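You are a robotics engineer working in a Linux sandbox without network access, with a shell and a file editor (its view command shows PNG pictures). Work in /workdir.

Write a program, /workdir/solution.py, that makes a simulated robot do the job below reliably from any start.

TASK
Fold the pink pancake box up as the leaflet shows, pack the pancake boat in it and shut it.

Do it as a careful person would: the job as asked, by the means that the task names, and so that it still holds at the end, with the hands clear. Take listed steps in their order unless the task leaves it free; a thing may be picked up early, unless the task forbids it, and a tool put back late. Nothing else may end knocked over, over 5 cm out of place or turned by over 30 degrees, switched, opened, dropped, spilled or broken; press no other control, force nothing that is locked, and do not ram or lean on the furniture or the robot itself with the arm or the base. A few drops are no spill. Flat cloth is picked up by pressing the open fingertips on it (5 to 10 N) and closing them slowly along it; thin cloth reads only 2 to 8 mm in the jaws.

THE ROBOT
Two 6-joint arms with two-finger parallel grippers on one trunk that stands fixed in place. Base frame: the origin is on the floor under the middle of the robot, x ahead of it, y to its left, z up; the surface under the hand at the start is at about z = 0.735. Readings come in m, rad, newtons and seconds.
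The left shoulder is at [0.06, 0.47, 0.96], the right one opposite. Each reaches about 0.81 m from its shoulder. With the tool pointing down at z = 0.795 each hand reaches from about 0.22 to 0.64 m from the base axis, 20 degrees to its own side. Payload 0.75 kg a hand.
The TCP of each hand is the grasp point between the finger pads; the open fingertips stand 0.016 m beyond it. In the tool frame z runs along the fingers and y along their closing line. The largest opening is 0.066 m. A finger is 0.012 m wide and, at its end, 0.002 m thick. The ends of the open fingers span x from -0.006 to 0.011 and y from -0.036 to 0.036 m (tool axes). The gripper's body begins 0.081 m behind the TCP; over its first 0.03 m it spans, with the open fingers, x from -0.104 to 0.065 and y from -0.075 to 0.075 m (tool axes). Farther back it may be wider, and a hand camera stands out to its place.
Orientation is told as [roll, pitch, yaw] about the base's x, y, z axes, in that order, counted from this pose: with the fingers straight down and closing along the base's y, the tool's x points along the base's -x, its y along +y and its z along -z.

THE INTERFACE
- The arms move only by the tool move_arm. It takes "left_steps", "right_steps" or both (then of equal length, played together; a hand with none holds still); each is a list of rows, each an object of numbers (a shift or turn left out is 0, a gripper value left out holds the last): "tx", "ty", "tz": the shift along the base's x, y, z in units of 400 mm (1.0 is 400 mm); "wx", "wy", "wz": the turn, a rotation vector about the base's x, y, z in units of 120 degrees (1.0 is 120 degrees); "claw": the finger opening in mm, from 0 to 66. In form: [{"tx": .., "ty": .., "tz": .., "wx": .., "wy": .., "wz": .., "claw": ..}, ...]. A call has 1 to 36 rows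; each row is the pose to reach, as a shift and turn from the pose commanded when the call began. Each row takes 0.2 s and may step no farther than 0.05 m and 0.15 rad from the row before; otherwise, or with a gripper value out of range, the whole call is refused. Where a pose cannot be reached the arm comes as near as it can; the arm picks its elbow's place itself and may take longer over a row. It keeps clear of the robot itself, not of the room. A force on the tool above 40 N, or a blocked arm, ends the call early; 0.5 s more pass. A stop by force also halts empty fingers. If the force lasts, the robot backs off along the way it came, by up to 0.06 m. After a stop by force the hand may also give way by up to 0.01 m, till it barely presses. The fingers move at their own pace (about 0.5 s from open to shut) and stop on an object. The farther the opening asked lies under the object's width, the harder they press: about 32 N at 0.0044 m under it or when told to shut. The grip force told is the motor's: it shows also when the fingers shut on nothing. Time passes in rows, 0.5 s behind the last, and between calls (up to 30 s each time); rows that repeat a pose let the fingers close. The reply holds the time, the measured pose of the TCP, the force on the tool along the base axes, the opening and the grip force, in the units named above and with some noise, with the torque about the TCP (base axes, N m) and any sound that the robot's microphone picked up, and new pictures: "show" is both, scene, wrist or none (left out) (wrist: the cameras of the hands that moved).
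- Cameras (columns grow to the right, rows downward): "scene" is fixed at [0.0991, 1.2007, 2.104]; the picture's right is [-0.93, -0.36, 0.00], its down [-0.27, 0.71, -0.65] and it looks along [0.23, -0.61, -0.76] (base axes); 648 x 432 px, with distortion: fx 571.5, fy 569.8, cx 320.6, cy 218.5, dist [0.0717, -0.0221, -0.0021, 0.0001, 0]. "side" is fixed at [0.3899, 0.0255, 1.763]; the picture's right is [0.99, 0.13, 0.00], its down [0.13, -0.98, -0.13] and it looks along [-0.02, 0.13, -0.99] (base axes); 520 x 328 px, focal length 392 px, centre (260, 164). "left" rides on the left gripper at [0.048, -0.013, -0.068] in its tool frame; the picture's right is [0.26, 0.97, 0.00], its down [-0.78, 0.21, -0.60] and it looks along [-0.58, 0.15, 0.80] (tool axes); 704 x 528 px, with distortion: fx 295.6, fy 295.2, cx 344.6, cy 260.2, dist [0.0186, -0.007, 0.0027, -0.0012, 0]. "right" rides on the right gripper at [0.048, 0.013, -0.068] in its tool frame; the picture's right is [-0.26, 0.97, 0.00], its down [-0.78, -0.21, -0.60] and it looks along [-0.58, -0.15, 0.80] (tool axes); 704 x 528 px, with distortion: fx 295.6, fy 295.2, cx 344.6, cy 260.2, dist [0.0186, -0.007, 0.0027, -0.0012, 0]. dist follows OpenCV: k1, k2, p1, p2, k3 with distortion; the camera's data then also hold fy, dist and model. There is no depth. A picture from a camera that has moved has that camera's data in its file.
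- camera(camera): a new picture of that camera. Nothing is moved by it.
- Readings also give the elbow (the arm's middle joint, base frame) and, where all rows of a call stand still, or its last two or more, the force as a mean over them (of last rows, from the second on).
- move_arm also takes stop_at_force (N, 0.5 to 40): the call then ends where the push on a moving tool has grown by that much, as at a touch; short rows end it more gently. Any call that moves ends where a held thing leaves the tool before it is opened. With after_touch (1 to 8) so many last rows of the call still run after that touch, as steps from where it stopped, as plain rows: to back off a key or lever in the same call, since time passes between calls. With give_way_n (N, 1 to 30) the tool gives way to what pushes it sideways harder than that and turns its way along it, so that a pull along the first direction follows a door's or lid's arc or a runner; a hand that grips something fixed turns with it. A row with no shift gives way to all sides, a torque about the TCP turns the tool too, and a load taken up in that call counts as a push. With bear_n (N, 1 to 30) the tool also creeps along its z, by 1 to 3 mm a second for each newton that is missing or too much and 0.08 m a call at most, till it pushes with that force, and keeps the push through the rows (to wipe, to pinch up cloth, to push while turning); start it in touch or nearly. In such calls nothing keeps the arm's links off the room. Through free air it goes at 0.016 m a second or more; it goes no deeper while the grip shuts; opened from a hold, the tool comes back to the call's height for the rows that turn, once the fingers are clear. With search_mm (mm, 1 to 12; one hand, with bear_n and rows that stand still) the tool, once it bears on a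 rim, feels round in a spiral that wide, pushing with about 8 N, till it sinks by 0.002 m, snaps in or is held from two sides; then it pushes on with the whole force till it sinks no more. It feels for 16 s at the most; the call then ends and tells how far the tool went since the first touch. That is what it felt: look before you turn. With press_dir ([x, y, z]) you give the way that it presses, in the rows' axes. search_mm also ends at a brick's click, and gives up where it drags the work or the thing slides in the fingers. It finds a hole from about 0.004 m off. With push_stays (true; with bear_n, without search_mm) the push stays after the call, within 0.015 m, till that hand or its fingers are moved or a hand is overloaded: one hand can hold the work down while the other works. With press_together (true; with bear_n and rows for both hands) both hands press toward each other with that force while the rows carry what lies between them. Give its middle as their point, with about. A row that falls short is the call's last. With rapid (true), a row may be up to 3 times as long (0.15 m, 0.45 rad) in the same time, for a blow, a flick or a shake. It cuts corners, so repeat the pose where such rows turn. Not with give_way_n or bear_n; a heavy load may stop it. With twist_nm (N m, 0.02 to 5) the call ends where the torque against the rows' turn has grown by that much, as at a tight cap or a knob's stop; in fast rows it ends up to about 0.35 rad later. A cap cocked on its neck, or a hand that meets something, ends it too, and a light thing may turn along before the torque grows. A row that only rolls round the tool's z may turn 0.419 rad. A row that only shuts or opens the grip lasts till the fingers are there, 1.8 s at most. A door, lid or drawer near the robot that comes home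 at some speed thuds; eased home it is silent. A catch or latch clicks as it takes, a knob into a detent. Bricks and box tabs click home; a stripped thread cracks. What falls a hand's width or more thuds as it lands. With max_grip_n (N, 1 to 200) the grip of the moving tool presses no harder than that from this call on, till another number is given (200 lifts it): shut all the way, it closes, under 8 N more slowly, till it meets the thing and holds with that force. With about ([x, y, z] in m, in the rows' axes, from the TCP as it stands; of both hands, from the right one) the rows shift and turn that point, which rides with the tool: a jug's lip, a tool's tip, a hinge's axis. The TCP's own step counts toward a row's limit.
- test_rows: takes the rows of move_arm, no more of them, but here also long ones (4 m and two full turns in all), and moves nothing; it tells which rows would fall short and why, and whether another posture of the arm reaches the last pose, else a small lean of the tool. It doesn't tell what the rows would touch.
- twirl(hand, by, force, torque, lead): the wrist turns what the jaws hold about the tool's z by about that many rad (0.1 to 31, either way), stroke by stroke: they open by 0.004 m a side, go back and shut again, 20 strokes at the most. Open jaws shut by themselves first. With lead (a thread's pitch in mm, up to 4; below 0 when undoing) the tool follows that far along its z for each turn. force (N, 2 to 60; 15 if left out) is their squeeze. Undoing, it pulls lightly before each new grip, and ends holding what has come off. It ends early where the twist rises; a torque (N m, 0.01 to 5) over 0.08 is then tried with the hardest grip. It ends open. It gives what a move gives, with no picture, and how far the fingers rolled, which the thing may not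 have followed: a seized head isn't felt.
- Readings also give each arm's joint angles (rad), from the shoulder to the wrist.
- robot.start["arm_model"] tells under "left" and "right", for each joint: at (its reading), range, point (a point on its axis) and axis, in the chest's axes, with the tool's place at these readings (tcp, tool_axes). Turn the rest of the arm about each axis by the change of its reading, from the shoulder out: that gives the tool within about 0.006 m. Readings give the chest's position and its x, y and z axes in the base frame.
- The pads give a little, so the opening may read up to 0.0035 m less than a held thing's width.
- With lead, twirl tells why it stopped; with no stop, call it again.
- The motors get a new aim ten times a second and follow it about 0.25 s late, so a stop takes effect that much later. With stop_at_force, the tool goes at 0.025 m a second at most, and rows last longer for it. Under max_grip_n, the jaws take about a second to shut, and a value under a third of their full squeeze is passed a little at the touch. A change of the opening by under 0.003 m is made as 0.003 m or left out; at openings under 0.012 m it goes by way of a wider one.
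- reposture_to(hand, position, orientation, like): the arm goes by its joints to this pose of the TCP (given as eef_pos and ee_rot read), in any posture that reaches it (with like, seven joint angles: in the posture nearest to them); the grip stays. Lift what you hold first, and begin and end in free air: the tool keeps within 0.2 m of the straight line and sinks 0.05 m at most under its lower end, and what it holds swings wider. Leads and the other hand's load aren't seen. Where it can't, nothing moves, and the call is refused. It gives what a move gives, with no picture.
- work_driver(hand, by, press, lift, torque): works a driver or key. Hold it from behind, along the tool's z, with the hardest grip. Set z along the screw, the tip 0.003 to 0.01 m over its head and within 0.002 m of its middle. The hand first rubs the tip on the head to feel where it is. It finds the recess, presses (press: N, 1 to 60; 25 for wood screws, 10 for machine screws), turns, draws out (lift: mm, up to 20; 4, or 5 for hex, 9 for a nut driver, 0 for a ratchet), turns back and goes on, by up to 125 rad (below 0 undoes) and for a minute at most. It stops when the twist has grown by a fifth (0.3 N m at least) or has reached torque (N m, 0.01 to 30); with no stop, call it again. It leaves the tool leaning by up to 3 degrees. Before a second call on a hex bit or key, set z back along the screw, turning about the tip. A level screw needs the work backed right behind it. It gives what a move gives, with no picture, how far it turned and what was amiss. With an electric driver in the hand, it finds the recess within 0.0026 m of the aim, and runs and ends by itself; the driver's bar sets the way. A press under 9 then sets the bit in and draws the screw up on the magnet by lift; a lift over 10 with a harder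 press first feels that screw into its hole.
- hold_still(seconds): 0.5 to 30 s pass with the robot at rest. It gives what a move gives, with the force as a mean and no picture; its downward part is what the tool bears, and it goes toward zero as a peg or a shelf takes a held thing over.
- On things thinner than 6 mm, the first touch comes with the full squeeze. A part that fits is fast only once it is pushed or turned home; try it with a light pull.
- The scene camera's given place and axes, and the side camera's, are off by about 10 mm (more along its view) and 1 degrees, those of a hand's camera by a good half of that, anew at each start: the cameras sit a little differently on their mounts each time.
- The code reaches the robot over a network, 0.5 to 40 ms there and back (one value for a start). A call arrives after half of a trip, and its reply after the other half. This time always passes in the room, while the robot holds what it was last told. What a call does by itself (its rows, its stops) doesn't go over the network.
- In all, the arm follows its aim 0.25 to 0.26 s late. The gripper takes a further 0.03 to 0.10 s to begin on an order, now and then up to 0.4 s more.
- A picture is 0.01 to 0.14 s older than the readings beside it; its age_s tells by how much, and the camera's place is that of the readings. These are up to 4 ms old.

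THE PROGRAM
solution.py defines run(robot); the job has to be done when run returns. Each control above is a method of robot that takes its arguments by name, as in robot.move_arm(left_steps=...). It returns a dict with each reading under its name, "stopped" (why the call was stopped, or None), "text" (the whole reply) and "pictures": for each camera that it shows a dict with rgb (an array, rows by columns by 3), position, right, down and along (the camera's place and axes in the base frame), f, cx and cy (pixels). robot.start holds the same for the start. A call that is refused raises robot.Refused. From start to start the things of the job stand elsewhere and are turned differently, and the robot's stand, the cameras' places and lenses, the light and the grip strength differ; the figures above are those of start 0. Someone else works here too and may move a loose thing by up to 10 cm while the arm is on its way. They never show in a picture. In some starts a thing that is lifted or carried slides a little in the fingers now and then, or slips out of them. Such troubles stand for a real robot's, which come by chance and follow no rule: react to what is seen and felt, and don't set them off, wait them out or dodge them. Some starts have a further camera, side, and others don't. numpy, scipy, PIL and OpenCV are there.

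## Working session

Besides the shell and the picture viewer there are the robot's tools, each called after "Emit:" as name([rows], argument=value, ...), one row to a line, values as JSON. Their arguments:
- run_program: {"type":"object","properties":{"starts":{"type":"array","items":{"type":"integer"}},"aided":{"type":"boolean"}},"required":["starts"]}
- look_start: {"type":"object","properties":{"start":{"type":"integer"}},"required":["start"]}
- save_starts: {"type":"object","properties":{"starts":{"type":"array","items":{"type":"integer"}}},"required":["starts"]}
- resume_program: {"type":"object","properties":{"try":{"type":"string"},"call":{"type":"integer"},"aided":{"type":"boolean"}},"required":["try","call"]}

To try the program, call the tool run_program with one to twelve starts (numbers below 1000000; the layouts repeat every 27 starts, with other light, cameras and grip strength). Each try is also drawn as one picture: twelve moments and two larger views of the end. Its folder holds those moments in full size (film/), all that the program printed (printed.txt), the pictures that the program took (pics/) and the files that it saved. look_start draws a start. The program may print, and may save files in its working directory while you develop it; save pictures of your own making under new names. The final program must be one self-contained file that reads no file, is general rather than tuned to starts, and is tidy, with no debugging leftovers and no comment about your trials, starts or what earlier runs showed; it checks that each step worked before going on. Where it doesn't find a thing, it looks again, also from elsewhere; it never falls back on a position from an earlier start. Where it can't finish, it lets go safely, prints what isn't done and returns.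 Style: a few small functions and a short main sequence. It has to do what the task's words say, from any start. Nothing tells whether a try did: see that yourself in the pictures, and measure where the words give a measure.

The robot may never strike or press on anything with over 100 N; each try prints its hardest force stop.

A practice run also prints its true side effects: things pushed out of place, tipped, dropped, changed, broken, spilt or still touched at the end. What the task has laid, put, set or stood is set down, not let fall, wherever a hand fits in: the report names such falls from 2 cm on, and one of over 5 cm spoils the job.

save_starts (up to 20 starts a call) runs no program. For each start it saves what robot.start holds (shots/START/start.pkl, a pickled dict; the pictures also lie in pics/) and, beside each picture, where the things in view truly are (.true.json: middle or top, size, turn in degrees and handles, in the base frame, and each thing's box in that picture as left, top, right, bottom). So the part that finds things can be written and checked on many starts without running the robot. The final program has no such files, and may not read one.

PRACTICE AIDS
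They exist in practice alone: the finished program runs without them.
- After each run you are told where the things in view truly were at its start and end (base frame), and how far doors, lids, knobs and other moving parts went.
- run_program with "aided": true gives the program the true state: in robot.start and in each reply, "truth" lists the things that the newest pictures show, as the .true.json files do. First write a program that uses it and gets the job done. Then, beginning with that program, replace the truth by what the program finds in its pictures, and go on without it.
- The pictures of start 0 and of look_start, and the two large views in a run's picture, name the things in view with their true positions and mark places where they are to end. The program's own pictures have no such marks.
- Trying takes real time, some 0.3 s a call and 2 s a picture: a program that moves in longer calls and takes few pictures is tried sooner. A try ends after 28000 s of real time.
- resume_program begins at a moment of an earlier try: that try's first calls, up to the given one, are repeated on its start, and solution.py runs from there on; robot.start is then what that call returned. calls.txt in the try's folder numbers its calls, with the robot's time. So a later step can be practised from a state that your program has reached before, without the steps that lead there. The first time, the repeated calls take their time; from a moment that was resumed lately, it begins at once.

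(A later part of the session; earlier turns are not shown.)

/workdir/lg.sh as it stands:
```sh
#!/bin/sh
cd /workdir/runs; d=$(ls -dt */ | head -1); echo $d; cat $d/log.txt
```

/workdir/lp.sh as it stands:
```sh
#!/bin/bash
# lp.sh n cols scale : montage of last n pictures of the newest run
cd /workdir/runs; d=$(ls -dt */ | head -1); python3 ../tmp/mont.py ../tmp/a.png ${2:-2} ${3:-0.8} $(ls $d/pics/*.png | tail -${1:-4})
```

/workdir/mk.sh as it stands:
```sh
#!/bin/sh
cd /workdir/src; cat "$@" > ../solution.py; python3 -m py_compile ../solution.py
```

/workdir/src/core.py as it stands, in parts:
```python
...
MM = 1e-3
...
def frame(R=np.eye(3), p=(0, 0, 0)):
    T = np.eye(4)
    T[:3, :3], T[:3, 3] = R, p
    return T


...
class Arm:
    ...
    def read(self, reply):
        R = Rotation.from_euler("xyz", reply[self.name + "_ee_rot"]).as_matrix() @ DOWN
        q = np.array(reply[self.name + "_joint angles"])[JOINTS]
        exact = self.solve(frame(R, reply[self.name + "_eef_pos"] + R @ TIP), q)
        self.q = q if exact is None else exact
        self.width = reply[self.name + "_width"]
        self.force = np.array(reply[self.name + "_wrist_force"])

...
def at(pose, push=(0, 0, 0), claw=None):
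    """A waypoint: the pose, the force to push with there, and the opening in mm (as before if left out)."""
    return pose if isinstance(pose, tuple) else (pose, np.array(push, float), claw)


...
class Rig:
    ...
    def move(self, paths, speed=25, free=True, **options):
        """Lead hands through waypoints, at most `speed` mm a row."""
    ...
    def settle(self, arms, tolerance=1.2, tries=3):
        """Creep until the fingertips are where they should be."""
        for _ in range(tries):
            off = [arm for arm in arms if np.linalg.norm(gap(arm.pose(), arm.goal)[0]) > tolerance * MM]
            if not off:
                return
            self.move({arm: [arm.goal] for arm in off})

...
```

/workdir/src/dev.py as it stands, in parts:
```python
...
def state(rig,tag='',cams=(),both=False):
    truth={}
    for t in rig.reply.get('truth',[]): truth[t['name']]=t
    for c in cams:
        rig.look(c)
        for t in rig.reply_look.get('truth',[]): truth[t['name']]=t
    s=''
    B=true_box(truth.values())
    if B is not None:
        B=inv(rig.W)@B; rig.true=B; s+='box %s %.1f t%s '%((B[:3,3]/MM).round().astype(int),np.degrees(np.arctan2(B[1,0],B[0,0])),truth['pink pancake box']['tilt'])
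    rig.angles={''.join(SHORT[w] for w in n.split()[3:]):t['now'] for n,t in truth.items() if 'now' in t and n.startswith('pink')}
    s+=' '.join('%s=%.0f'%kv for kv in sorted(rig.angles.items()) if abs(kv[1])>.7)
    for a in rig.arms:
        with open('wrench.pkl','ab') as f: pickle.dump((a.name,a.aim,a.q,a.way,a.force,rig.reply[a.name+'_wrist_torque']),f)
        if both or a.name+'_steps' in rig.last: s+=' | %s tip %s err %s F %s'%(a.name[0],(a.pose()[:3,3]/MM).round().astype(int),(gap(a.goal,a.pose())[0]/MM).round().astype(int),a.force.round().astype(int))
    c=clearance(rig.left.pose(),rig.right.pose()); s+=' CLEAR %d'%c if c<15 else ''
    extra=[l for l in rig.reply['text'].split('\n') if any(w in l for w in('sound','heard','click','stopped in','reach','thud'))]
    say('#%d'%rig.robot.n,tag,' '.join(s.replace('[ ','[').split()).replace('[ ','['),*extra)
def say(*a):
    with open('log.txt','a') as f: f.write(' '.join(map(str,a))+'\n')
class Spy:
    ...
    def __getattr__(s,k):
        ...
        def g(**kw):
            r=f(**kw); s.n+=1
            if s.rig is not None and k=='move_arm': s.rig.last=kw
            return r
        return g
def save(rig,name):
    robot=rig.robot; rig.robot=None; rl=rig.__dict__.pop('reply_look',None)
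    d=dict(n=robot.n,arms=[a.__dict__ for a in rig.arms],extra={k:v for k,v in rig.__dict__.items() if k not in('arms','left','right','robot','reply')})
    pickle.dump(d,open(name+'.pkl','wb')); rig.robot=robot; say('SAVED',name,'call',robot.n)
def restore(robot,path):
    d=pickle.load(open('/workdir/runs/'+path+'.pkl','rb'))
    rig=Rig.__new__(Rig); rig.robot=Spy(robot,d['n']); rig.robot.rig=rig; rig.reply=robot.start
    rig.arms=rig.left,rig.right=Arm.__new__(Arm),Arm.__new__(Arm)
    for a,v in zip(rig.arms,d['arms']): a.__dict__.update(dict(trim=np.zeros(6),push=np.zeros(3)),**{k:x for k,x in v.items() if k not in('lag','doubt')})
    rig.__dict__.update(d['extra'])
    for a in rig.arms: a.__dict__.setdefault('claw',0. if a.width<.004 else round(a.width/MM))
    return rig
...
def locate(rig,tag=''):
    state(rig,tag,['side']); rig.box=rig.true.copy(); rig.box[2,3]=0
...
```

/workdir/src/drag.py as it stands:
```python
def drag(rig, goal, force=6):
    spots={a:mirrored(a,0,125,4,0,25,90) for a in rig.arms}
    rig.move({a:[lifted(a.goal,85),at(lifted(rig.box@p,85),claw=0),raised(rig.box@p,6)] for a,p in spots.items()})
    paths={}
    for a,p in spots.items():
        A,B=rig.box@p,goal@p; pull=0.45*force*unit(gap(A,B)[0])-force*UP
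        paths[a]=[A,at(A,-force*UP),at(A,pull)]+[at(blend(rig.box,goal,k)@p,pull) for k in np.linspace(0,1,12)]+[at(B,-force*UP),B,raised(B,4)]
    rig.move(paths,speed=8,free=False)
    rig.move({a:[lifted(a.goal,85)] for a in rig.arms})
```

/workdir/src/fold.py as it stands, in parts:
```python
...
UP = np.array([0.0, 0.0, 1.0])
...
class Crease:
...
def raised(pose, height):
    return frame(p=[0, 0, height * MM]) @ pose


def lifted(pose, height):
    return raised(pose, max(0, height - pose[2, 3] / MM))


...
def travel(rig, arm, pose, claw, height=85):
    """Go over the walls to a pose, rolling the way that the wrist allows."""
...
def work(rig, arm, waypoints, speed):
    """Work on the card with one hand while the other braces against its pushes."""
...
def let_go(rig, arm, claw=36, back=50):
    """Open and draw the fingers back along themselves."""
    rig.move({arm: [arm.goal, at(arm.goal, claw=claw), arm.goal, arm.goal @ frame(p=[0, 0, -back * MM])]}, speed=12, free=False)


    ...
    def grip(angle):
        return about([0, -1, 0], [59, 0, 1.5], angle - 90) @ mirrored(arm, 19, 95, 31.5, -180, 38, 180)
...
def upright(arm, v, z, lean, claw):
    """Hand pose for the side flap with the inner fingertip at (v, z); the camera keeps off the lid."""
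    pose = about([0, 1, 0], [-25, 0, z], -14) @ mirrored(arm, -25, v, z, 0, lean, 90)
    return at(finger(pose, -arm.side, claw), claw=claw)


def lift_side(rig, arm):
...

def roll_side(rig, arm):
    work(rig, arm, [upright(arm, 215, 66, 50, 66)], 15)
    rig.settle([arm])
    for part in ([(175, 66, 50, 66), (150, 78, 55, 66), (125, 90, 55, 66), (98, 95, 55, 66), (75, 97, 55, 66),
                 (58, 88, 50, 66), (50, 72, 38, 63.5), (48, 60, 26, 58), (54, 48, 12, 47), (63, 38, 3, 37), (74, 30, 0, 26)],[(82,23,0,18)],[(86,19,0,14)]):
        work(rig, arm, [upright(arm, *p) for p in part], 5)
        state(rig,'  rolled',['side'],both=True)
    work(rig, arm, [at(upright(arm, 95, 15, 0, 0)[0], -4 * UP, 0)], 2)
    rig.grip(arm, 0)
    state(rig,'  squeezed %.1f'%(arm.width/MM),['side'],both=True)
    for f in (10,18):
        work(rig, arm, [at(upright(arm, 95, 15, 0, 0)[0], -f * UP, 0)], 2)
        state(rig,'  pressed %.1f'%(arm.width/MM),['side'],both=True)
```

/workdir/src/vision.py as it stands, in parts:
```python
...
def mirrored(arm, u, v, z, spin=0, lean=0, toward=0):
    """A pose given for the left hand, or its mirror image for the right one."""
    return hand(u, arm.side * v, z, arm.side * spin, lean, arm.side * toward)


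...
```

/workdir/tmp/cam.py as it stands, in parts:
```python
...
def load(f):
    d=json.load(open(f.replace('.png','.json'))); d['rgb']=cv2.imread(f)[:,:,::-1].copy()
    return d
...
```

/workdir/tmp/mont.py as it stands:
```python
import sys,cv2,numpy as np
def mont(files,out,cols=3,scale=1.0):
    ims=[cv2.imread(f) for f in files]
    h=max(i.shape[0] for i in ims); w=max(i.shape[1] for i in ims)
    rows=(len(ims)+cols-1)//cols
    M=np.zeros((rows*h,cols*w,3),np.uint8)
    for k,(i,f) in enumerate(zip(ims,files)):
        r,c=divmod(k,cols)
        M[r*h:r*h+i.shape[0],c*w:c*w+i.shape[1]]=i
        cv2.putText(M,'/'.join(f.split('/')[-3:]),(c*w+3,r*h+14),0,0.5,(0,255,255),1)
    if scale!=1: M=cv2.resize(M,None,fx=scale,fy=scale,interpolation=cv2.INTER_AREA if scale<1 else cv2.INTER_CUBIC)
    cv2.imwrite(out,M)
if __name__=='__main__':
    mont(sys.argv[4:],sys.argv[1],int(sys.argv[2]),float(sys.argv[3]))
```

Emit:
resume_program(try="034_start10", call=191, aided=true)

```text
start 10: the program ran to its end; ended at 381 s after 20 calls; force stops 0; side effects: pancake box left back ear is still touched; pancake box left front ear is still touched; picture: runs/035_start10/film.png
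truly, at the start (base frame, m): pink pancake box middle [0.305, 0.002, 0.736], turned -92.0 degrees; pancake boat middle [0.484, -0.24, 0.753], turned 55.0 degrees; pink pancake box inside top [0.309, 0.001, 0.738], turned -92.0 degrees; pink pancake box left outer wall middle [0.309, 0.129, 0.736], turned to -0.0 degrees (shut 90.0, open 0.0); pink pancake box left back ear middle [0.395, 0.12, 0.736], turned to 0.0 degrees (shut 90.0, open 0.0); pink pancake box left wall top middle [0.31, 0.161, 0.736], turned to 0.0 degrees (shut 90.0, open 0.0); pink pancake box left inner wall middle [0.311, 0.193, 0.736], turned to 0.0 degrees (shut 90.0, open 0.0); pink pancake box right inner wall middle [0.3, -0.19, 0.736], turned to 0.0 degrees (shut 90.0, open 0.0); pink pancake box back wall middle [0.393, -0.001, 0.736], turned to -0.0 degrees (shut 90.0, open 0.0); pink pancake box left front ear middle [0.222, 0.125, 0.736], turned to -0.0 degrees (shut 90.0, open 0.0); pink pancake box right wall top middle [0.301, -0.158, 0.736], turned to 0.0 degrees (shut 90.0, open 0.0); pink pancake box left lid wing middle [0.484, 0.105, 0.736], turned to 0.0 degrees (shut 90.0, open 0.0); pink pancake box right outer wall middle [0.302, -0.126, 0.736], turned to -0.0 degrees (shut 90.0, open 0.0); pink pancake box front wall middle [0.218, 0.004, 0.736], turned to 0.0 degrees (shut 90.0, open 0.0); pink pancake box right back ear middle [0.389, -0.122, 0.736], turned to 0.0 degrees (shut 90.0, open 0.0); pink pancake box lid middle [0.48, -0.003, 0.736], turned to -0.0 degrees (shut 90.0, open 0.0)
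truly, at the end (base frame, m): pink pancake box middle [0.358, 0.005, 0.737], turned -93.0 degrees; pancake boat middle [0.484, -0.24, 0.753], turned 55.0 degrees; pink pancake box inside top [0.362, 0.005, 0.738], turned -93.0 degrees; pink pancake box left back ear middle [0.396, 0.097, 0.764], turned to 93.6 degrees (shut 90.0, open 0.0); pink pancake box right wall top middle [0.353, -0.09, 0.795], turned to 77.0 degrees (shut 90.0, open 0.0); pink pancake box left front ear middle [0.327, 0.095, 0.766], turned to 104.2 degrees (shut 90.0, open 0.0); pink pancake box right front ear middle [0.318, -0.088, 0.766], turned to 89.5 degrees (shut 90.0, open 0.0); pink pancake box left outer wall middle [0.365, 0.132, 0.737], turned to 0.2 degrees (shut 90.0, open 0.0); pink pancake box right inner wall middle [0.353, -0.086, 0.768], turned to 102.1 degrees (shut 90.0, open 0.0); pink pancake box right outer wall middle [0.353, -0.093, 0.766], turned to 89.7 degrees (shut 90.0, open 0.0); pink pancake box left wall top middle [0.367, 0.165, 0.737], turned to 0.4 degrees (shut 90.0, open 0.0); pink pancake box right back ear middle [0.386, -0.092, 0.764], turned to 89.5 degrees (shut 90.0, open 0.0); pink pancake box left lid wing middle [0.424, 0.11, 0.853], turned to 0.2 degrees (shut 90.0, open 0.0); pink pancake box back wall middle [0.417, 0.002, 0.766], turned to 89.8 degrees (shut 90.0, open 0.0); pink pancake box right lid wing middle [0.413, -0.106, 0.853], turned to -1.2 degrees (shut 90.0, open 0.0); pink pancake box left inner wall middle [0.368, 0.197, 0.737], turned to -0.0 degrees (shut 90.0, open 0.0)
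truly, parts that move: pink pancake box left outer wall turns from 90 (shut) to 0 (open) degrees: -0 at the start, -0 to 0.2 on the way, 0.2 at the end; pink pancake box left back ear turns from 90 (shut) to 0 (open) degrees: 0 at the start, 0 to 93.6 on the way, 93.6 at the end; pink pancake box left wall top turns from 90 (shut) to 0 (open) degrees: 0 at the start, 0 to 0.4 on the way, 0.4 at the end; pink pancake box left inner wall turns from 90 (shut) to 0 (open) degrees: 0 at the start, 0 to 0 on the way, -0 at the end; pink pancake box right inner wall turns from 90 (shut) to 0 (open) degrees: 0 at the start, 0 to 110.9 on the way, 102.1 at the end; pink pancake box back wall turns from 90 (shut) to 0 (open) degrees: -0 at the start, -0 to 89.8 on the way, 89.8 at the end; pink pancake box left front ear turns from 90 (shut) to 0 (open) degrees: -0 at the start, -0 to 104.2 on the way, 104.2 at the end; pink pancake box right wall top turns from 90 (shut) to 0 (open) degrees: 0 at the start, 0 to 93.7 on the way, 77 at the end
```

```bash
cd /workdir; ./lg.sh
```

```text
035_start10/
#193   rolled 27.2 box [53 5 0] -1.1 t0 LbE=93 LfE=104 RWt=94 RbE=90 RfE=90 RiW=66 Rlidwing=-1 RoW=89 bW=90 fW=85 | l tip [75 96 32] err [-2 1 1] F [4 -4 23] | r tip [27 -81 14] err [0 1 0] F [1 1 4]
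SAVED rolled call 193
#195   rolled 13.0 box [53 5 0] -1.1 t0 LbE=93 LfE=104 RWt=70 RbE=90 RfE=90 RiW=105 Rlidwing=-1 RoW=90 bW=90 fW=85 | l tip [75 96 32] err [-2 1 1] F [3 -3 22] | r tip [27 -87 15] err [0 2 1] F [4 7 -3]
#197   squeezed 8.3 box [53 5 1] -1.1 t0 LbE=94 LfE=104 RWt=69 RbE=90 RfE=90 RiW=111 RoW=90 bW=90 fW=85 | r tip [27 -89 15] err [0 1 1] F [2 4 -4]
#199   pressed 8.3 box [53 5 0] -1.1 t0 LbE=94 LfE=104 RWt=69 RbE=90 RfE=90 RiW=111 RoW=90 bW=90 fW=85 | l tip [75 97 32] err [-2 2 1] F [6 -3 21] | r tip [27 -89 15] err [0 1 1] F [-1 1 17]
#201   pressed 8.3 box [53 5 0] -1.1 t0 LbE=94 LfE=104 RWt=70 RbE=90 RfE=90 RiW=110 RoW=90 bW=90 fW=85 | l tip [75 97 32] err [-2 2 1] F [4 -4 22] | r tip [27 -89 15] err [0 1 1] F [0 1 21]
#204   light 8.5 17.2 box [53 5 0] -1.1 t0 LbE=94 LfE=104 RWt=71 RbE=90 RfE=90 RiW=109 RoW=90 bW=90 fW=85 | r tip [27 -89 15] err [0 1 1] F [-1 1 11]
#206   light 9.0 8.3 box [53 5 0] -1.1 t0 LbE=94 LfE=104 RWt=76 RbE=90 RfE=90 RiW=104 RoW=90 bW=90 fW=85 | r tip [27 -89 14] err [0 1 0] F [0 2 8]
#208   open 14.0 box [53 5 0] -1.1 t0 LbE=94 LfE=104 RWt=77 RbE=90 RfE=90 RiW=103 RoW=90 bW=90 fW=85 | r tip [26 -91 9] err [-1 -1 -5] F [2 4 2]
#211 free box [53 5 1] -1.1 t0 LbE=94 LfE=104 RWt=77 RbE=90 RfE=90 RiW=102 Rlidwing=-1 RoW=90 bW=90 | r tip [14 -91 61] err [-1 -1 -1] F [3 4 -5]
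SAVED right call 211
```

```bash
cd /workdir; python3 - <<'E'
s=open('src/dev.py').read()
s=s.replace("            r=f(**kw); s.n+=1\n","            r=f(**kw); s.n+=1\n            for l in r['text'].split('\\n'):\n                if any(w in l for w in('sound','heard','click','thud','microphone','crack')): say('#%d'%s.n,'SOUND',l[:200])\n")
s=s.replace("if any(w in l for w in('sound','heard','click','stopped in','reach','thud'))","if any(w in l for w in('stopped in','reach'))")
open('src/dev.py','w').write(s)
E
cat > src/exp.py <<'E'
def run(robot):
    rig=restore(robot,'035_start10/right'); L,R=rig.arms; arm=R
    locate(rig)
    P=lambda z: upright(arm,92,z,0,0)[0]
    travel(rig,arm,P(68),0,75)
    for f in (3,6,10,15,20,25):
        work(rig, arm, [at(P(61), -f * UP, 0)], 2)
        state(rig,'  pressed',['side'])
    work(rig,arm,[P(61),P(80)],5); state(rig,'free',['side','right'])
    print(rig.reply['text'])
    save(rig,'right')
E
./mk.sh core.py vision.py fold.py dev.py drag.py exp.py
```

```text
(no output)
```

Emit:
resume_program(try="035_start10", call=211, aided=true)

```text
start 10: the program ran to its end; ended at 391 s after 17 calls; force stops 0; side effects: pancake box left back ear is still touched; pancake box left front ear is still touched; picture: runs/036_start10/film.png
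truly, at the start (base frame, m): pink pancake box middle [0.305, 0.002, 0.736], turned -92.0 degrees; pancake boat middle [0.484, -0.24, 0.753], turned 55.0 degrees; pink pancake box inside top [0.309, 0.001, 0.738], turned -92.0 degrees; pink pancake box left outer wall middle [0.309, 0.129, 0.736], turned to -0.0 degrees (shut 90.0, open 0.0); pink pancake box left back ear middle [0.395, 0.12, 0.736], turned to 0.0 degrees (shut 90.0, open 0.0); pink pancake box left wall top middle [0.31, 0.161, 0.736], turned to 0.0 degrees (shut 90.0, open 0.0); pink pancake box left inner wall middle [0.311, 0.193, 0.736], turned to 0.0 degrees (shut 90.0, open 0.0); pink pancake box right inner wall middle [0.3, -0.19, 0.736], turned to 0.0 degrees (shut 90.0, open 0.0); pink pancake box back wall middle [0.393, -0.001, 0.736], turned to -0.0 degrees (shut 90.0, open 0.0); pink pancake box left front ear middle [0.222, 0.125, 0.736], turned to -0.0 degrees (shut 90.0, open 0.0); pink pancake box right wall top middle [0.301, -0.158, 0.736], turned to 0.0 degrees (shut 90.0, open 0.0); pink pancake box left lid wing middle [0.484, 0.105, 0.736], turned to 0.0 degrees (shut 90.0, open 0.0); pink pancake box right outer wall middle [0.302, -0.126, 0.736], turned to -0.0 degrees (shut 90.0, open 0.0); pink pancake box front wall middle [0.218, 0.004, 0.736], turned to 0.0 degrees (shut 90.0, open 0.0); pink pancake box right back ear middle [0.389, -0.122, 0.736], turned to 0.0 degrees (shut 90.0, open 0.0); pink pancake box lid middle [0.48, -0.003, 0.736], turned to -0.0 degrees (shut 90.0, open 0.0)
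truly, at the end (base frame, m): pink pancake box middle [0.358, 0.005, 0.736], turned -93.0 degrees; pancake boat middle [0.484, -0.24, 0.753], turned 55.0 degrees; pink pancake box inside top [0.362, 0.005, 0.738], turned -93.0 degrees; pink pancake box left back ear middle [0.396, 0.097, 0.764], turned to 93.8 degrees (shut 90.0, open 0.0); pink pancake box right wall top middle [0.353, -0.09, 0.794], turned to 92.9 degrees (shut 90.0, open 0.0); pink pancake box left front ear middle [0.327, 0.095, 0.766], turned to 104.4 degrees (shut 90.0, open 0.0); pink pancake box left outer wall middle [0.365, 0.133, 0.737], turned to 0.2 degrees (shut 90.0, open 0.0); pink pancake box right front ear middle [0.318, -0.088, 0.766], turned to 89.9 degrees (shut 90.0, open 0.0); pink pancake box right inner wall middle [0.353, -0.086, 0.766], turned to 86.4 degrees (shut 90.0, open 0.0); pink pancake box right outer wall middle [0.353, -0.093, 0.766], turned to 89.6 degrees (shut 90.0, open 0.0); pink pancake box left wall top middle [0.367, 0.165, 0.737], turned to 0.4 degrees (shut 90.0, open 0.0); pink pancake box right back ear middle [0.386, -0.091, 0.764], turned to 90.0 degrees (shut 90.0, open 0.0); pink pancake box right lid wing middle [0.413, -0.106, 0.853], turned to -1.2 degrees (shut 90.0, open 0.0); pink pancake box left lid wing middle [0.424, 0.11, 0.853], turned to 0.2 degrees (shut 90.0, open 0.0); pink pancake box back wall middle [0.417, 0.002, 0.766], turned to 89.9 degrees (shut 90.0, open 0.0); pink pancake box left inner wall middle [0.368, 0.197, 0.737], turned to -0.0 degrees (shut 90.0, open 0.0)
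truly, parts that move: pink pancake box left outer wall turns from 90 (shut) to 0 (open) degrees: -0 at the start, -0 to 0.2 on the way, 0.2 at the end; pink pancake box left back ear turns from 90 (shut) to 0 (open) degrees: 0 at the start, 0 to 93.8 on the way, 93.8 at the end; pink pancake box left wall top turns from 90 (shut) to 0 (open) degrees: 0 at the start, 0 to 0.4 on the way, 0.4 at the end; pink pancake box left inner wall turns from 90 (shut) to 0 (open) degrees: 0 at the start, 0 to 0 on the way, -0 at the end; pink pancake box right inner wall turns from 90 (shut) to 0 (open) degrees: 0 at the start, 0 to 110.9 on the way, 86.4 at the end; pink pancake box back wall turns from 90 (shut) to 0 (open) degrees: -0 at the start, -0 to 89.9 on the way, 89.9 at the end; pink pancake box left front ear turns from 90 (shut) to 0 (open) degrees: -0 at the start, -0 to 104.4 on the way, 104.4 at the end; pink pancake box right wall top turns from 90 (shut) to 0 (open) degrees: 0 at the start, 0 to 94 on the way, 92.9 at the end
t: 391.2
left_eef_pos: [0.37, 0.0929, 0.7784]
left_ee_rot: [0.021, 0.649, -3.128]
left_wrist_force: [2.8, -2.7, 21.4]
left_wrist_torque: [0.0, -0.01, 0.18]
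left_width: 0.002
left_gripper_force: 33.4
left_joint angles: [1.103, 0.634, 0.0, 1.805, -1.061, 0.66, -1.176]
left_elbow: [0.1619, 0.2678, 1.1658]
right_eef_pos: [0.3265, -0.0832, 0.8297]
right_ee_rot: [0.028, -0.251, -0.117]
right_wrist_force: [0.5, 0.3, -4.1]
right_wrist_torque: [0.18, -0.08, 0.05]
right_width: 0.0
right_gripper_force: 23.5
right_joint angles: [1.061, 0.504, 0.0, 1.674, -0.291, 0.862, 1.353]
right_elbow: [0.1559, -0.298, 1.194]
left joints allow a turn about the tool's z of: [1.745, -4.189]
right joints allow a turn about the tool's z of: [1.571, -4.363]
chest position: [-0.0002, -0.0001, 0.9599]
chest axes: [[1.0, 0.0, 0.0002], [0.0, 1.0, 0.0001], [-0.0002, -0.0001, 1.0]]
stops so far: 1, the hardest at 43 N
```

```bash
cd /workdir; ./lg.sh; ./lp.sh 1 1 1.0
```

```text
036_start10/
#212  box [53 5 1] -1.1 t0 LbE=94 LfE=104 RWt=77 RbE=90 RfE=90 RiW=102 Rlidwing=-1 RoW=90 bW=90 | r tip [14 -91 61] err [-1 -1 -1] F [3 4 -5]
#214 SOUND heard: click, click
#215   pressed box [53 5 0] -1.1 t0 LbE=94 LfE=104 RWt=82 RbE=91 RfE=91 RiW=97 Rlidwing=-1 RoW=90 bW=90 | l tip [75 97 32] err [-2 2 1] F [4 -4 20] | r tip [26 -87 63] err [0 0 2] F [-1 -1 16]
#217   pressed box [53 5 0] -1.1 t0 LbE=94 LfE=104 RWt=84 RbE=91 RfE=91 RiW=95 Rlidwing=-1 RoW=90 bW=90 | l tip [75 97 32] err [-2 2 1] F [4 -3 21] | r tip [26 -87 63] err [0 0 2] F [-2 -2 18]
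#219   pressed box [53 5 0] -1.1 t0 LbE=94 LfE=104 RWt=85 RbE=91 RfE=91 RiW=94 Rlidwing=-1 RoW=90 bW=90 | l tip [75 97 32] err [-2 2 1] F [3 -4 22] | r tip [26 -87 62] err [0 0 1] F [-2 -2 21]
#221   pressed box [53 5 0] -1.1 t0 LbE=94 LfE=104 RWt=89 RbE=91 RfE=91 RiW=91 Rlidwing=-1 RoW=90 bW=90 | l tip [75 97 32] err [-2 2 1] F [4 -4 22] | r tip [26 -87 62] err [0 0 1] F [-3 -5 23]
#223   pressed box [53 5 0] -1.1 t0 LbE=94 LfE=104 RWt=94 RbE=90 RfE=90 RiW=86 Rlidwing=-1 RoW=90 bW=90 | l tip [75 97 32] err [-2 2 1] F [4 -4 22] | r tip [26 -87 62] err [0 0 1] F [1 -1 30]
#225   pressed box [53 5 0] -1.1 t0 LbE=94 LfE=104 RWt=94 RbE=90 RfE=90 RiW=86 Rlidwing=-1 RoW=90 bW=90 | l tip [75 97 32] err [-2 2 1] F [4 -4 21] | r tip [26 -87 62] err [0 0 1] F [1 2 39]
#228 free box [53 5 0] -1.1 t0 LbE=94 LfE=104 RWt=93 RbE=90 RfE=90 RiW=86 Rlidwing=-1 RoW=90 bW=90 | l tip [75 96 32] err [-2 2 1] F [3 -3 21] | r tip [26 -86 79] err [0 1 -1] F [0 0 -4]
SAVED right call 228
```

```bash
cd /workdir
python3 - <<'E'
s=open('src/fold.py').read()
s=s[:s.index('def roll_side')]
s+='''ROLL = [(175, 66, 50, 66), (150, 78, 55, 66), (125, 90, 55, 66), (98, 95, 55, 66), (75, 97, 55, 66), (58, 88, 50, 66),
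        (50, 72, 38, 63.5), (48, 60, 26, 58), (54, 48, 12, 47), (61, 38, 3, 39), (66, 27, 0, 34), (68, 20, 0, 32), (71, 14, 0, 29)]


def roll_side(rig, arm):
    """Stand the outer wall up, roll the inner wall down over the ears and press its tabs home."""
    work(rig, arm, [upright(arm, 215, 66, 50, 66)], 15)
    rig.settle([arm])
    work(rig, arm, [upright(arm, *step) for step in ROLL], 5)
    state(rig,'  rolled %.1f'%(arm.width/MM),['side'],both=True)
    work(rig, arm, [upright(arm, 82, 14, 0, 18), upright(arm, 88, 14, 0, 12)], 3)
    rig.grip(arm, 0)
    state(rig,'  squeezed %.1f'%(arm.width/MM),['side'])
    work(rig, arm, [at(upright(arm, 94, 14, 0, 0)[0], -4 * UP)], 2)
    rig.grip(arm, 0, max_grip_n=7)
    rig.robot.hold_still(seconds=1)
    state(rig,'  light %.1f'%(arm.width/MM),['side'])
    rig.grip(arm, 14, max_grip_n=200)
    let_go(rig, arm, 24, 58)
    state(rig,'  free',['side'])
    top = upright(arm, 92.5, 61, 0, 0)[0]
    travel(rig, arm, raised(top, 7), 0, 70)
    work(rig, arm, [at(top, -15 * UP)], 2)
    state(rig,'  pressed',['side'])
    work(rig, arm, [top, raised(top, 15)], 5)


def hold_side(rig, arm):
    """Pinch a finished side wall and bear down on it."""
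    pose = upright(arm, 95, 25, 0, 0)[0]
    travel(rig, arm, pose @ frame(p=[0, 0, -0.045]), 30, 70)
    work(rig, arm, [pose], 10)
    rig.grip(arm, 0)
    work(rig, arm, [at(pose, -15 * UP)], 3)
'''
open('src/fold.py','w').write(s)
E
cat > src/exp.py <<'E'
def run(robot):
    rig=restore(robot,'036_start10/right'); L,R=rig.arms
    locate(rig)
    hold_side(rig,R); locate(rig,'held')
    let_go(rig,L,30); locate(rig,'let go')
    rig.move({L:[lifted(L.goal,110)]})
    travel(rig,L,mirrored(L,-30,190,110,-180,10,90),36,110)
    travel(rig,L,mirrored(L,-30,210,110,0,10,90),36,110); locate(rig)
    lift_side(rig,L); locate(rig,'lifted')
    roll_side(rig,L)
    let_go(rig,R,30); locate(rig,'free')
    for a in (L,R): travel(rig,a,mirrored(a,-60,190,130,0,10,90),66,110)
    state(rig,'free',['side','scene','left','right'])
    save(rig,'sides')
E
./mk.sh core.py vision.py fold.py dev.py drag.py exp.py
```

```text
(no output)
```

Emit:
resume_program(try="036_start10", call=228, aided=true)

```text
start 10: the program ran to its end; ended at 489 s after 64 calls; force stops 0; side effects: none; picture: runs/037_start10/film.png
truly, at the start (base frame, m): pink pancake box middle [0.305, 0.002, 0.736], turned -92.0 degrees; pancake boat middle [0.484, -0.24, 0.753], turned 55.0 degrees; pink pancake box inside top [0.309, 0.001, 0.738], turned -92.0 degrees; pink pancake box left outer wall middle [0.309, 0.129, 0.736], turned to -0.0 degrees (shut 90.0, open 0.0); pink pancake box left back ear middle [0.395, 0.12, 0.736], turned to 0.0 degrees (shut 90.0, open 0.0); pink pancake box left wall top middle [0.31, 0.161, 0.736], turned to 0.0 degrees (shut 90.0, open 0.0); pink pancake box left inner wall middle [0.311, 0.193, 0.736], turned to 0.0 degrees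 (shut 90.0, open 0.0); pink pancake box right inner wall middle [0.3, -0.19, 0.736], turned to 0.0 degrees (shut 90.0, open 0.0); pink pancake box back wall middle [0.393, -0.001, 0.736], turned to -0.0 degrees (shut 90.0, open 0.0); pink pancake box left front ear middle [0.222, 0.125, 0.736], turned to -0.0 degrees (shut 90.0, open 0.0); pink pancake box right wall top middle [0.301, -0.158, 0.736], turned to 0.0 degrees (shut 90.0, open 0.0); pink pancake box left lid wing middle [0.484, 0.105, 0.736], turned to 0.0 degrees (shut 90.0, open 0.0); pink pancake box right outer wall middle [0.302, -0.126, 0.736], turned to -0.0 degrees (shut 90.0, open 0.0); pink pancake box front wall middle [0.218, 0.004, 0.736], turned to 0.0 degrees (shut 90.0, open 0.0); pink pancake box right back ear middle [0.389, -0.122, 0.736], turned to 0.0 degrees (shut 90.0, open 0.0); pink pancake box lid middle [0.48, -0.003, 0.736], turned to -0.0 degrees (shut 90.0, open 0.0)
truly, at the end (base frame, m): pink pancake box middle [0.356, 0.001, 0.736], turned -93.0 degrees; pancake boat middle [0.484, -0.24, 0.753], turned 55.0 degrees; pink pancake box inside top [0.36, 0.0, 0.738], turned -93.0 degrees; pink pancake box left wall top middle [0.361, 0.096, 0.795], turned to 87.2 degrees (shut 90.0, open 0.0); pink pancake box right wall top middle [0.351, -0.094, 0.794], turned to 92.1 degrees (shut 90.0, open 0.0); pink pancake box right lid wing middle [0.412, -0.111, 0.853], turned to -1.2 degrees (shut 90.0, open 0.0); pink pancake box left lid wing middle [0.423, 0.106, 0.853], turned to 0.2 degrees (shut 90.0, open 0.0); pink pancake box left front ear middle [0.328, 0.097, 0.765], turned to 90.0 degrees (shut 90.0, open 0.0); pink pancake box right front ear middle [0.318, -0.093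, 0.765], turned to 89.6 degrees (shut 90.0, open 0.0); pink pancake box left outer wall middle [0.361, 0.099, 0.766], turned to 89.5 degrees (shut 90.0, open 0.0); pink pancake box right outer wall middle [0.351, -0.098, 0.766], turned to 89.5 degrees (shut 90.0, open 0.0); pink pancake box left inner wall middle [0.361, 0.092, 0.766], turned to 92.1 degrees (shut 90.0, open 0.0); pink pancake box right inner wall middle [0.351, -0.091, 0.766], turned to 87.2 degrees (shut 90.0, open 0.0); pink pancake box left back ear middle [0.394, 0.094, 0.764], turned to 90.0 degrees (shut 90.0, open 0.0); pink pancake box right back ear middle [0.384, -0.096, 0.764], turned to 89.6 degrees (shut 90.0, open 0.0); pink pancake box front wall middle [0.297, 0.004, 0.765], turned to 89.0 degrees (shut 90.0, open 0.0)
truly, parts that move: pink pancake box left outer wall turns from 90 (shut) to 0 (open) degrees: -0 at the start, -0.2 to 90.6 on the way, 89.5 at the end; pink pancake box left back ear turns from 90 (shut) to 0 (open) degrees: 0 at the start, 0 to 96.4 on the way, 90 at the end; pink pancake box left wall top turns from 90 (shut) to 0 (open) degrees: 0 at the start, 0 to 98.8 on the way, 87.2 at the end; pink pancake box left inner wall turns from 90 (shut) to 0 (open) degrees: 0 at the start, 0 to 110.6 on the way, 92.1 at the end; pink pancake box right inner wall turns from 90 (shut) to 0 (open) degrees: 0 at the start, 0 to 102.1 on the way, 87.2 at the end; pink pancake box back wall turns from 90 (shut) to 0 (open) degrees: -0 at the start, -0 to 89.9 on the way, 89.6 at the end; pink pancake box left front ear turns from 90 (shut) to 0 (open) degrees: -0 at the start, -0 to 104.4 on the way, 90 at the end; pink pancake box right wall top turns from 90 (shut) to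 0 (open) degrees: 0 at the start, 0 to 94 on the way, 92.1 at the end
```

```bash
cd /workdir; ./lg.sh; ./lp.sh 4 2 0.9
```

```text
037_start10/
#229  box [53 5 1] -1.1 t0 LbE=94 LfE=104 RWt=93 RbE=90 RfE=90 RiW=86 Rlidwing=-1 RoW=90 bW=90 | l tip [75 96 32] err [-2 2 1] F [3 -3 21] | r tip [26 -86 79] err [0 1 -1] F [0 0 -4]
#235 held box [53 5 0] -1.1 t0 LbE=94 LfE=104 RWt=93 RbE=90 RfE=90 RiW=88 RoW=90 bW=90 fW=85 | l tip [75 96 32] err [-2 2 1] F [3 -3 21] | r tip [27 -89 25] err [1 1 0] F [6 9 9]
#237 let go box [53 5 1] -1.1 t0 LbE=94 LfE=101 RWt=93 RbE=90 RfE=90 RiW=88 Rlidwing=-1 RoW=90 fW=87 lid=-1 | l tip [45 94 74] err [-2 -1 3] F [3 -6 -5]
#244  box [52 4 1] -1.1 t0 RWt=93 RbE=90 RfE=90 RiW=88 Rlidwing=-1 RoW=90 bW=90 fW=88 lid=-1 | l tip [27 214 111] err [0 -1 1] F [-4 2 0]
#249   prised box [51 2 0] -1.1 t0 LWt=16 LbE=94 LfE=101 LiW=33 LoW=3 RWt=93 RbE=90 RfE=90 RiW=88 Rlidwing=-1 RoW=90 fW=88 | l tip [42 174 44] err [-3 -8 2] F [1 2 -3] | r tip [25 -91 25] err [-1 -1 0] F [0 -5 10]
#251   free box [51 2 1] -1.1 t0 LWt=3 LbE=94 LfE=101 LiW=14 RWt=93 RbE=90 RfE=90 RiW=88 Rlidwing=-1 RoW=90 fW=88 | l tip [45 192 49] err [0 -1 3] F [6 -5 -2] | r tip [25 -91 25] err [-1 -2 0] F [2 1 12]
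#253   lifted box [51 2 1] -1.1 t0 LWt=12 LbE=94 LfE=101 LiW=26 LoW=51 RWt=93 RbE=90 RfE=90 RiW=87 Rlidwing=-1 RoW=90 fW=88 | l tip [45 121 103] err [1 0 5] F [-2 2 -4] | r tip [25 -92 25] err [-1 -2 0] F [1 0 10]
#256   free box [51 2 0] -1.7 t0 LWt=4 LiW=15 LoW=26 RWt=93 RbE=90 RfE=90 RiW=87 Rlidwing=-1 RoW=90 bW=90 fW=88 lid=-1 | l tip [45 221 70] err [-1 -1 4] F [5 -2 -5] | r tip [24 -92 25] err [-2 -2 0] F [1 2 12]
#257 lifted box [51 2 0] -1.7 t0 LWt=4 LiW=15 LoW=26 RWt=93 RbE=90 RfE=90 RiW=87 Rlidwing=-1 RoW=90 bW=90 fW=88 lid=-1 | l tip [45 221 70] err [-1 -1 4] F [5 -2 -5] | r tip [24 -92 25] err [-2 -2 0] F [1 2 12]
#264   rolled 28.8 box [51 2 0] -1.1 t0 LWt=99 LbE=94 LfE=93 LiW=56 LoW=90 RWt=93 RbE=90 RfE=90 RiW=87 Rlidwing=-1 RoW=90 bW=90 fW=88 | l tip [29 87 19] err [1 -1 5] F [1 -2 4] | r tip [24 -92 25] err [-2 -2 0] F [0 -1 13]
#267   squeezed 8.5 box [51 1 1] -1.7 t0 LWt=69 LbE=90 LfE=90 LiW=111 LoW=90 RWt=94 RbE=90 RfE=90 RiW=87 Rlidwing=-1 RoW=90 fW=88 | l tip [30 96 20] err [2 0 6] F [2 -4 -3]
#271   light 8.5 box [51 1 0] -1.7 t0 LWt=72 LbE=90 LfE=90 LiW=108 LoW=90 RWt=94 RbE=90 RfE=90 RiW=87 Rlidwing=-1 RoW=90 fW=88 | l tip [31 96 20] err [2 0 6] F [-4 8 13]
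#274   free box [51 1 0] -1.7 t0 LWt=76 LbE=90 LfE=90 LiW=104 LoW=90 RWt=94 RbE=90 RfE=90 RiW=87 Rlidwing=-1 RoW=90 fW=88 | l tip [13 95 73] err [-2 -1 2] F [3 -5 -4]
#279 SOUND heard: click, click
#280   pressed box [51 1 0] -1.7 t0 LWt=87 LbE=90 LfE=90 LiW=93 LoW=90 RWt=94 RbE=90 RfE=90 RiW=87 Rlidwing=-1 RoW=90 fW=89 | l tip [29 95 63] err [0 0 2] F [1 -3 25] | r tip [25 -93 24] err [-1 -3 -1] F [2 0 11]
#283 free box [51 1 0] -1.1 t0 LWt=87 LbE=90 LfE=90 LiW=92 LoW=90 RWt=92 RbE=90 RfE=90 RiW=87 Rlidwing=-1 RoW=90 fW=89 | r tip [12 -91 70] err [-2 -2 -3] F [1 1 -4]
#292 free box [51 1 0] -1.1 t0 LWt=87 LbE=90 LfE=90 LiW=92 LoW=90 RWt=92 RbE=90 RfE=90 RiW=87 Rlidwing=-1 RoW=90 fW=89 lid=-1 | r tip [-13 -188 131] err [0 1 1] F [0 0 -4]
SAVED sides call 292
```

View /workdir/tmp/a.png

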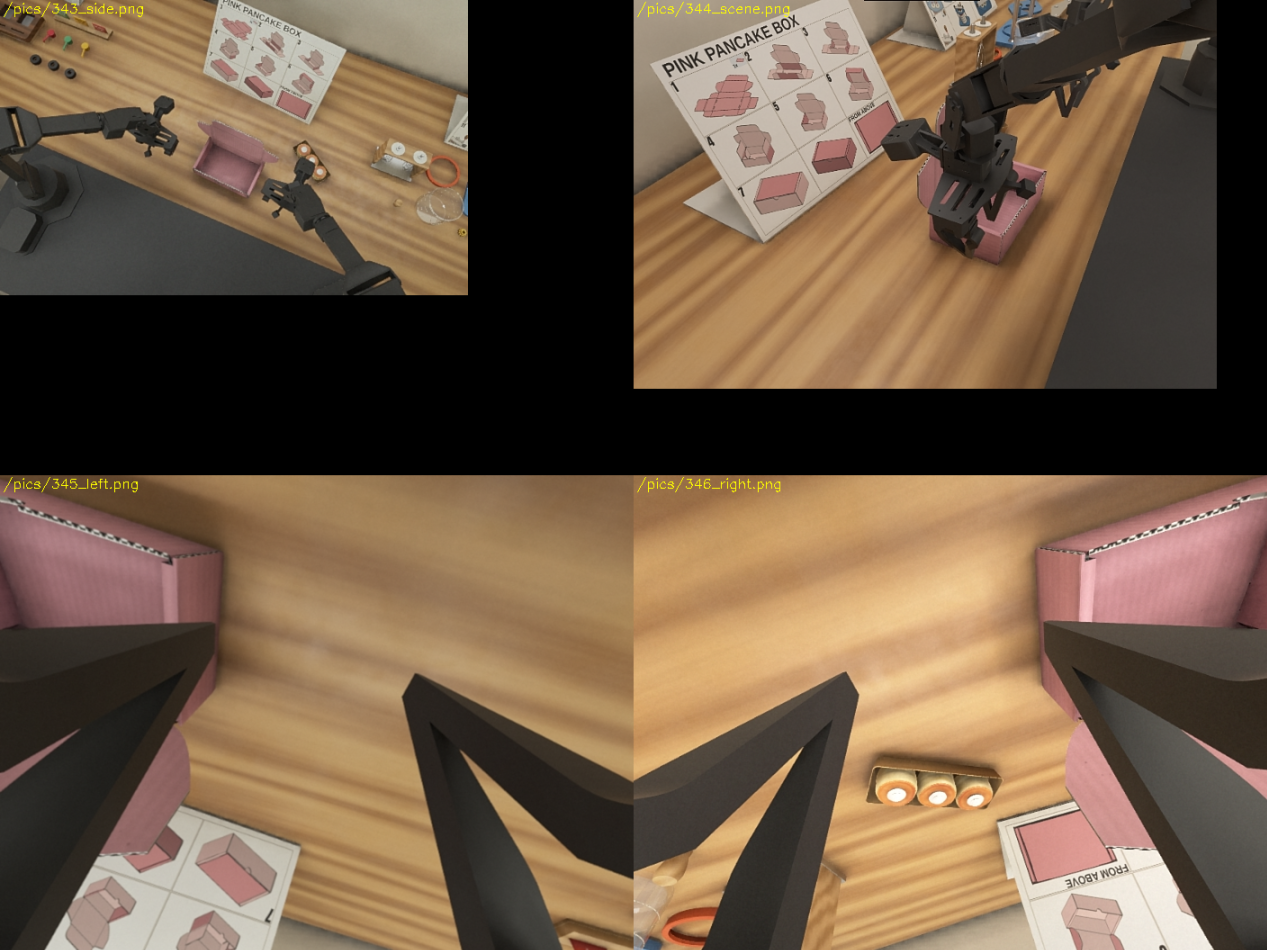

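```bash
cd /workdir
python3 - <<'E'
import cv2,json,numpy as np
a=cv2.imread('runs/037_start10/pics/346_right.png')[290:390,245:425]
b=cv2.imread('runs/037_start10/pics/343_side.png')[145:215,310:380]
a=cv2.resize(a,None,fx=5,fy=5,interpolation=cv2.INTER_CUBIC); b=cv2.resize(b,(500,500),interpolation=cv2.INTER_CUBIC)
cv2.imwrite('tmp/a.png',np.hstack([a,b]))
import glob
print({(tuple(t['size']),t['centre'][2]) for f in glob.glob('shots/*/pics/000_scene.true.json') for t in json.load(open(f)) if t['name']=='pancake boat'})
print({t['name'] for f in glob.glob('shots/*/pics/000_s*.true.json') for t in json.load(open(f)) if 'box' not in t['name']})
E
```

```text
Traceback (most recent call last):
  File "<stdin>", line 7, in <module>
TypeError: string indices must be integers, not 'str'
```

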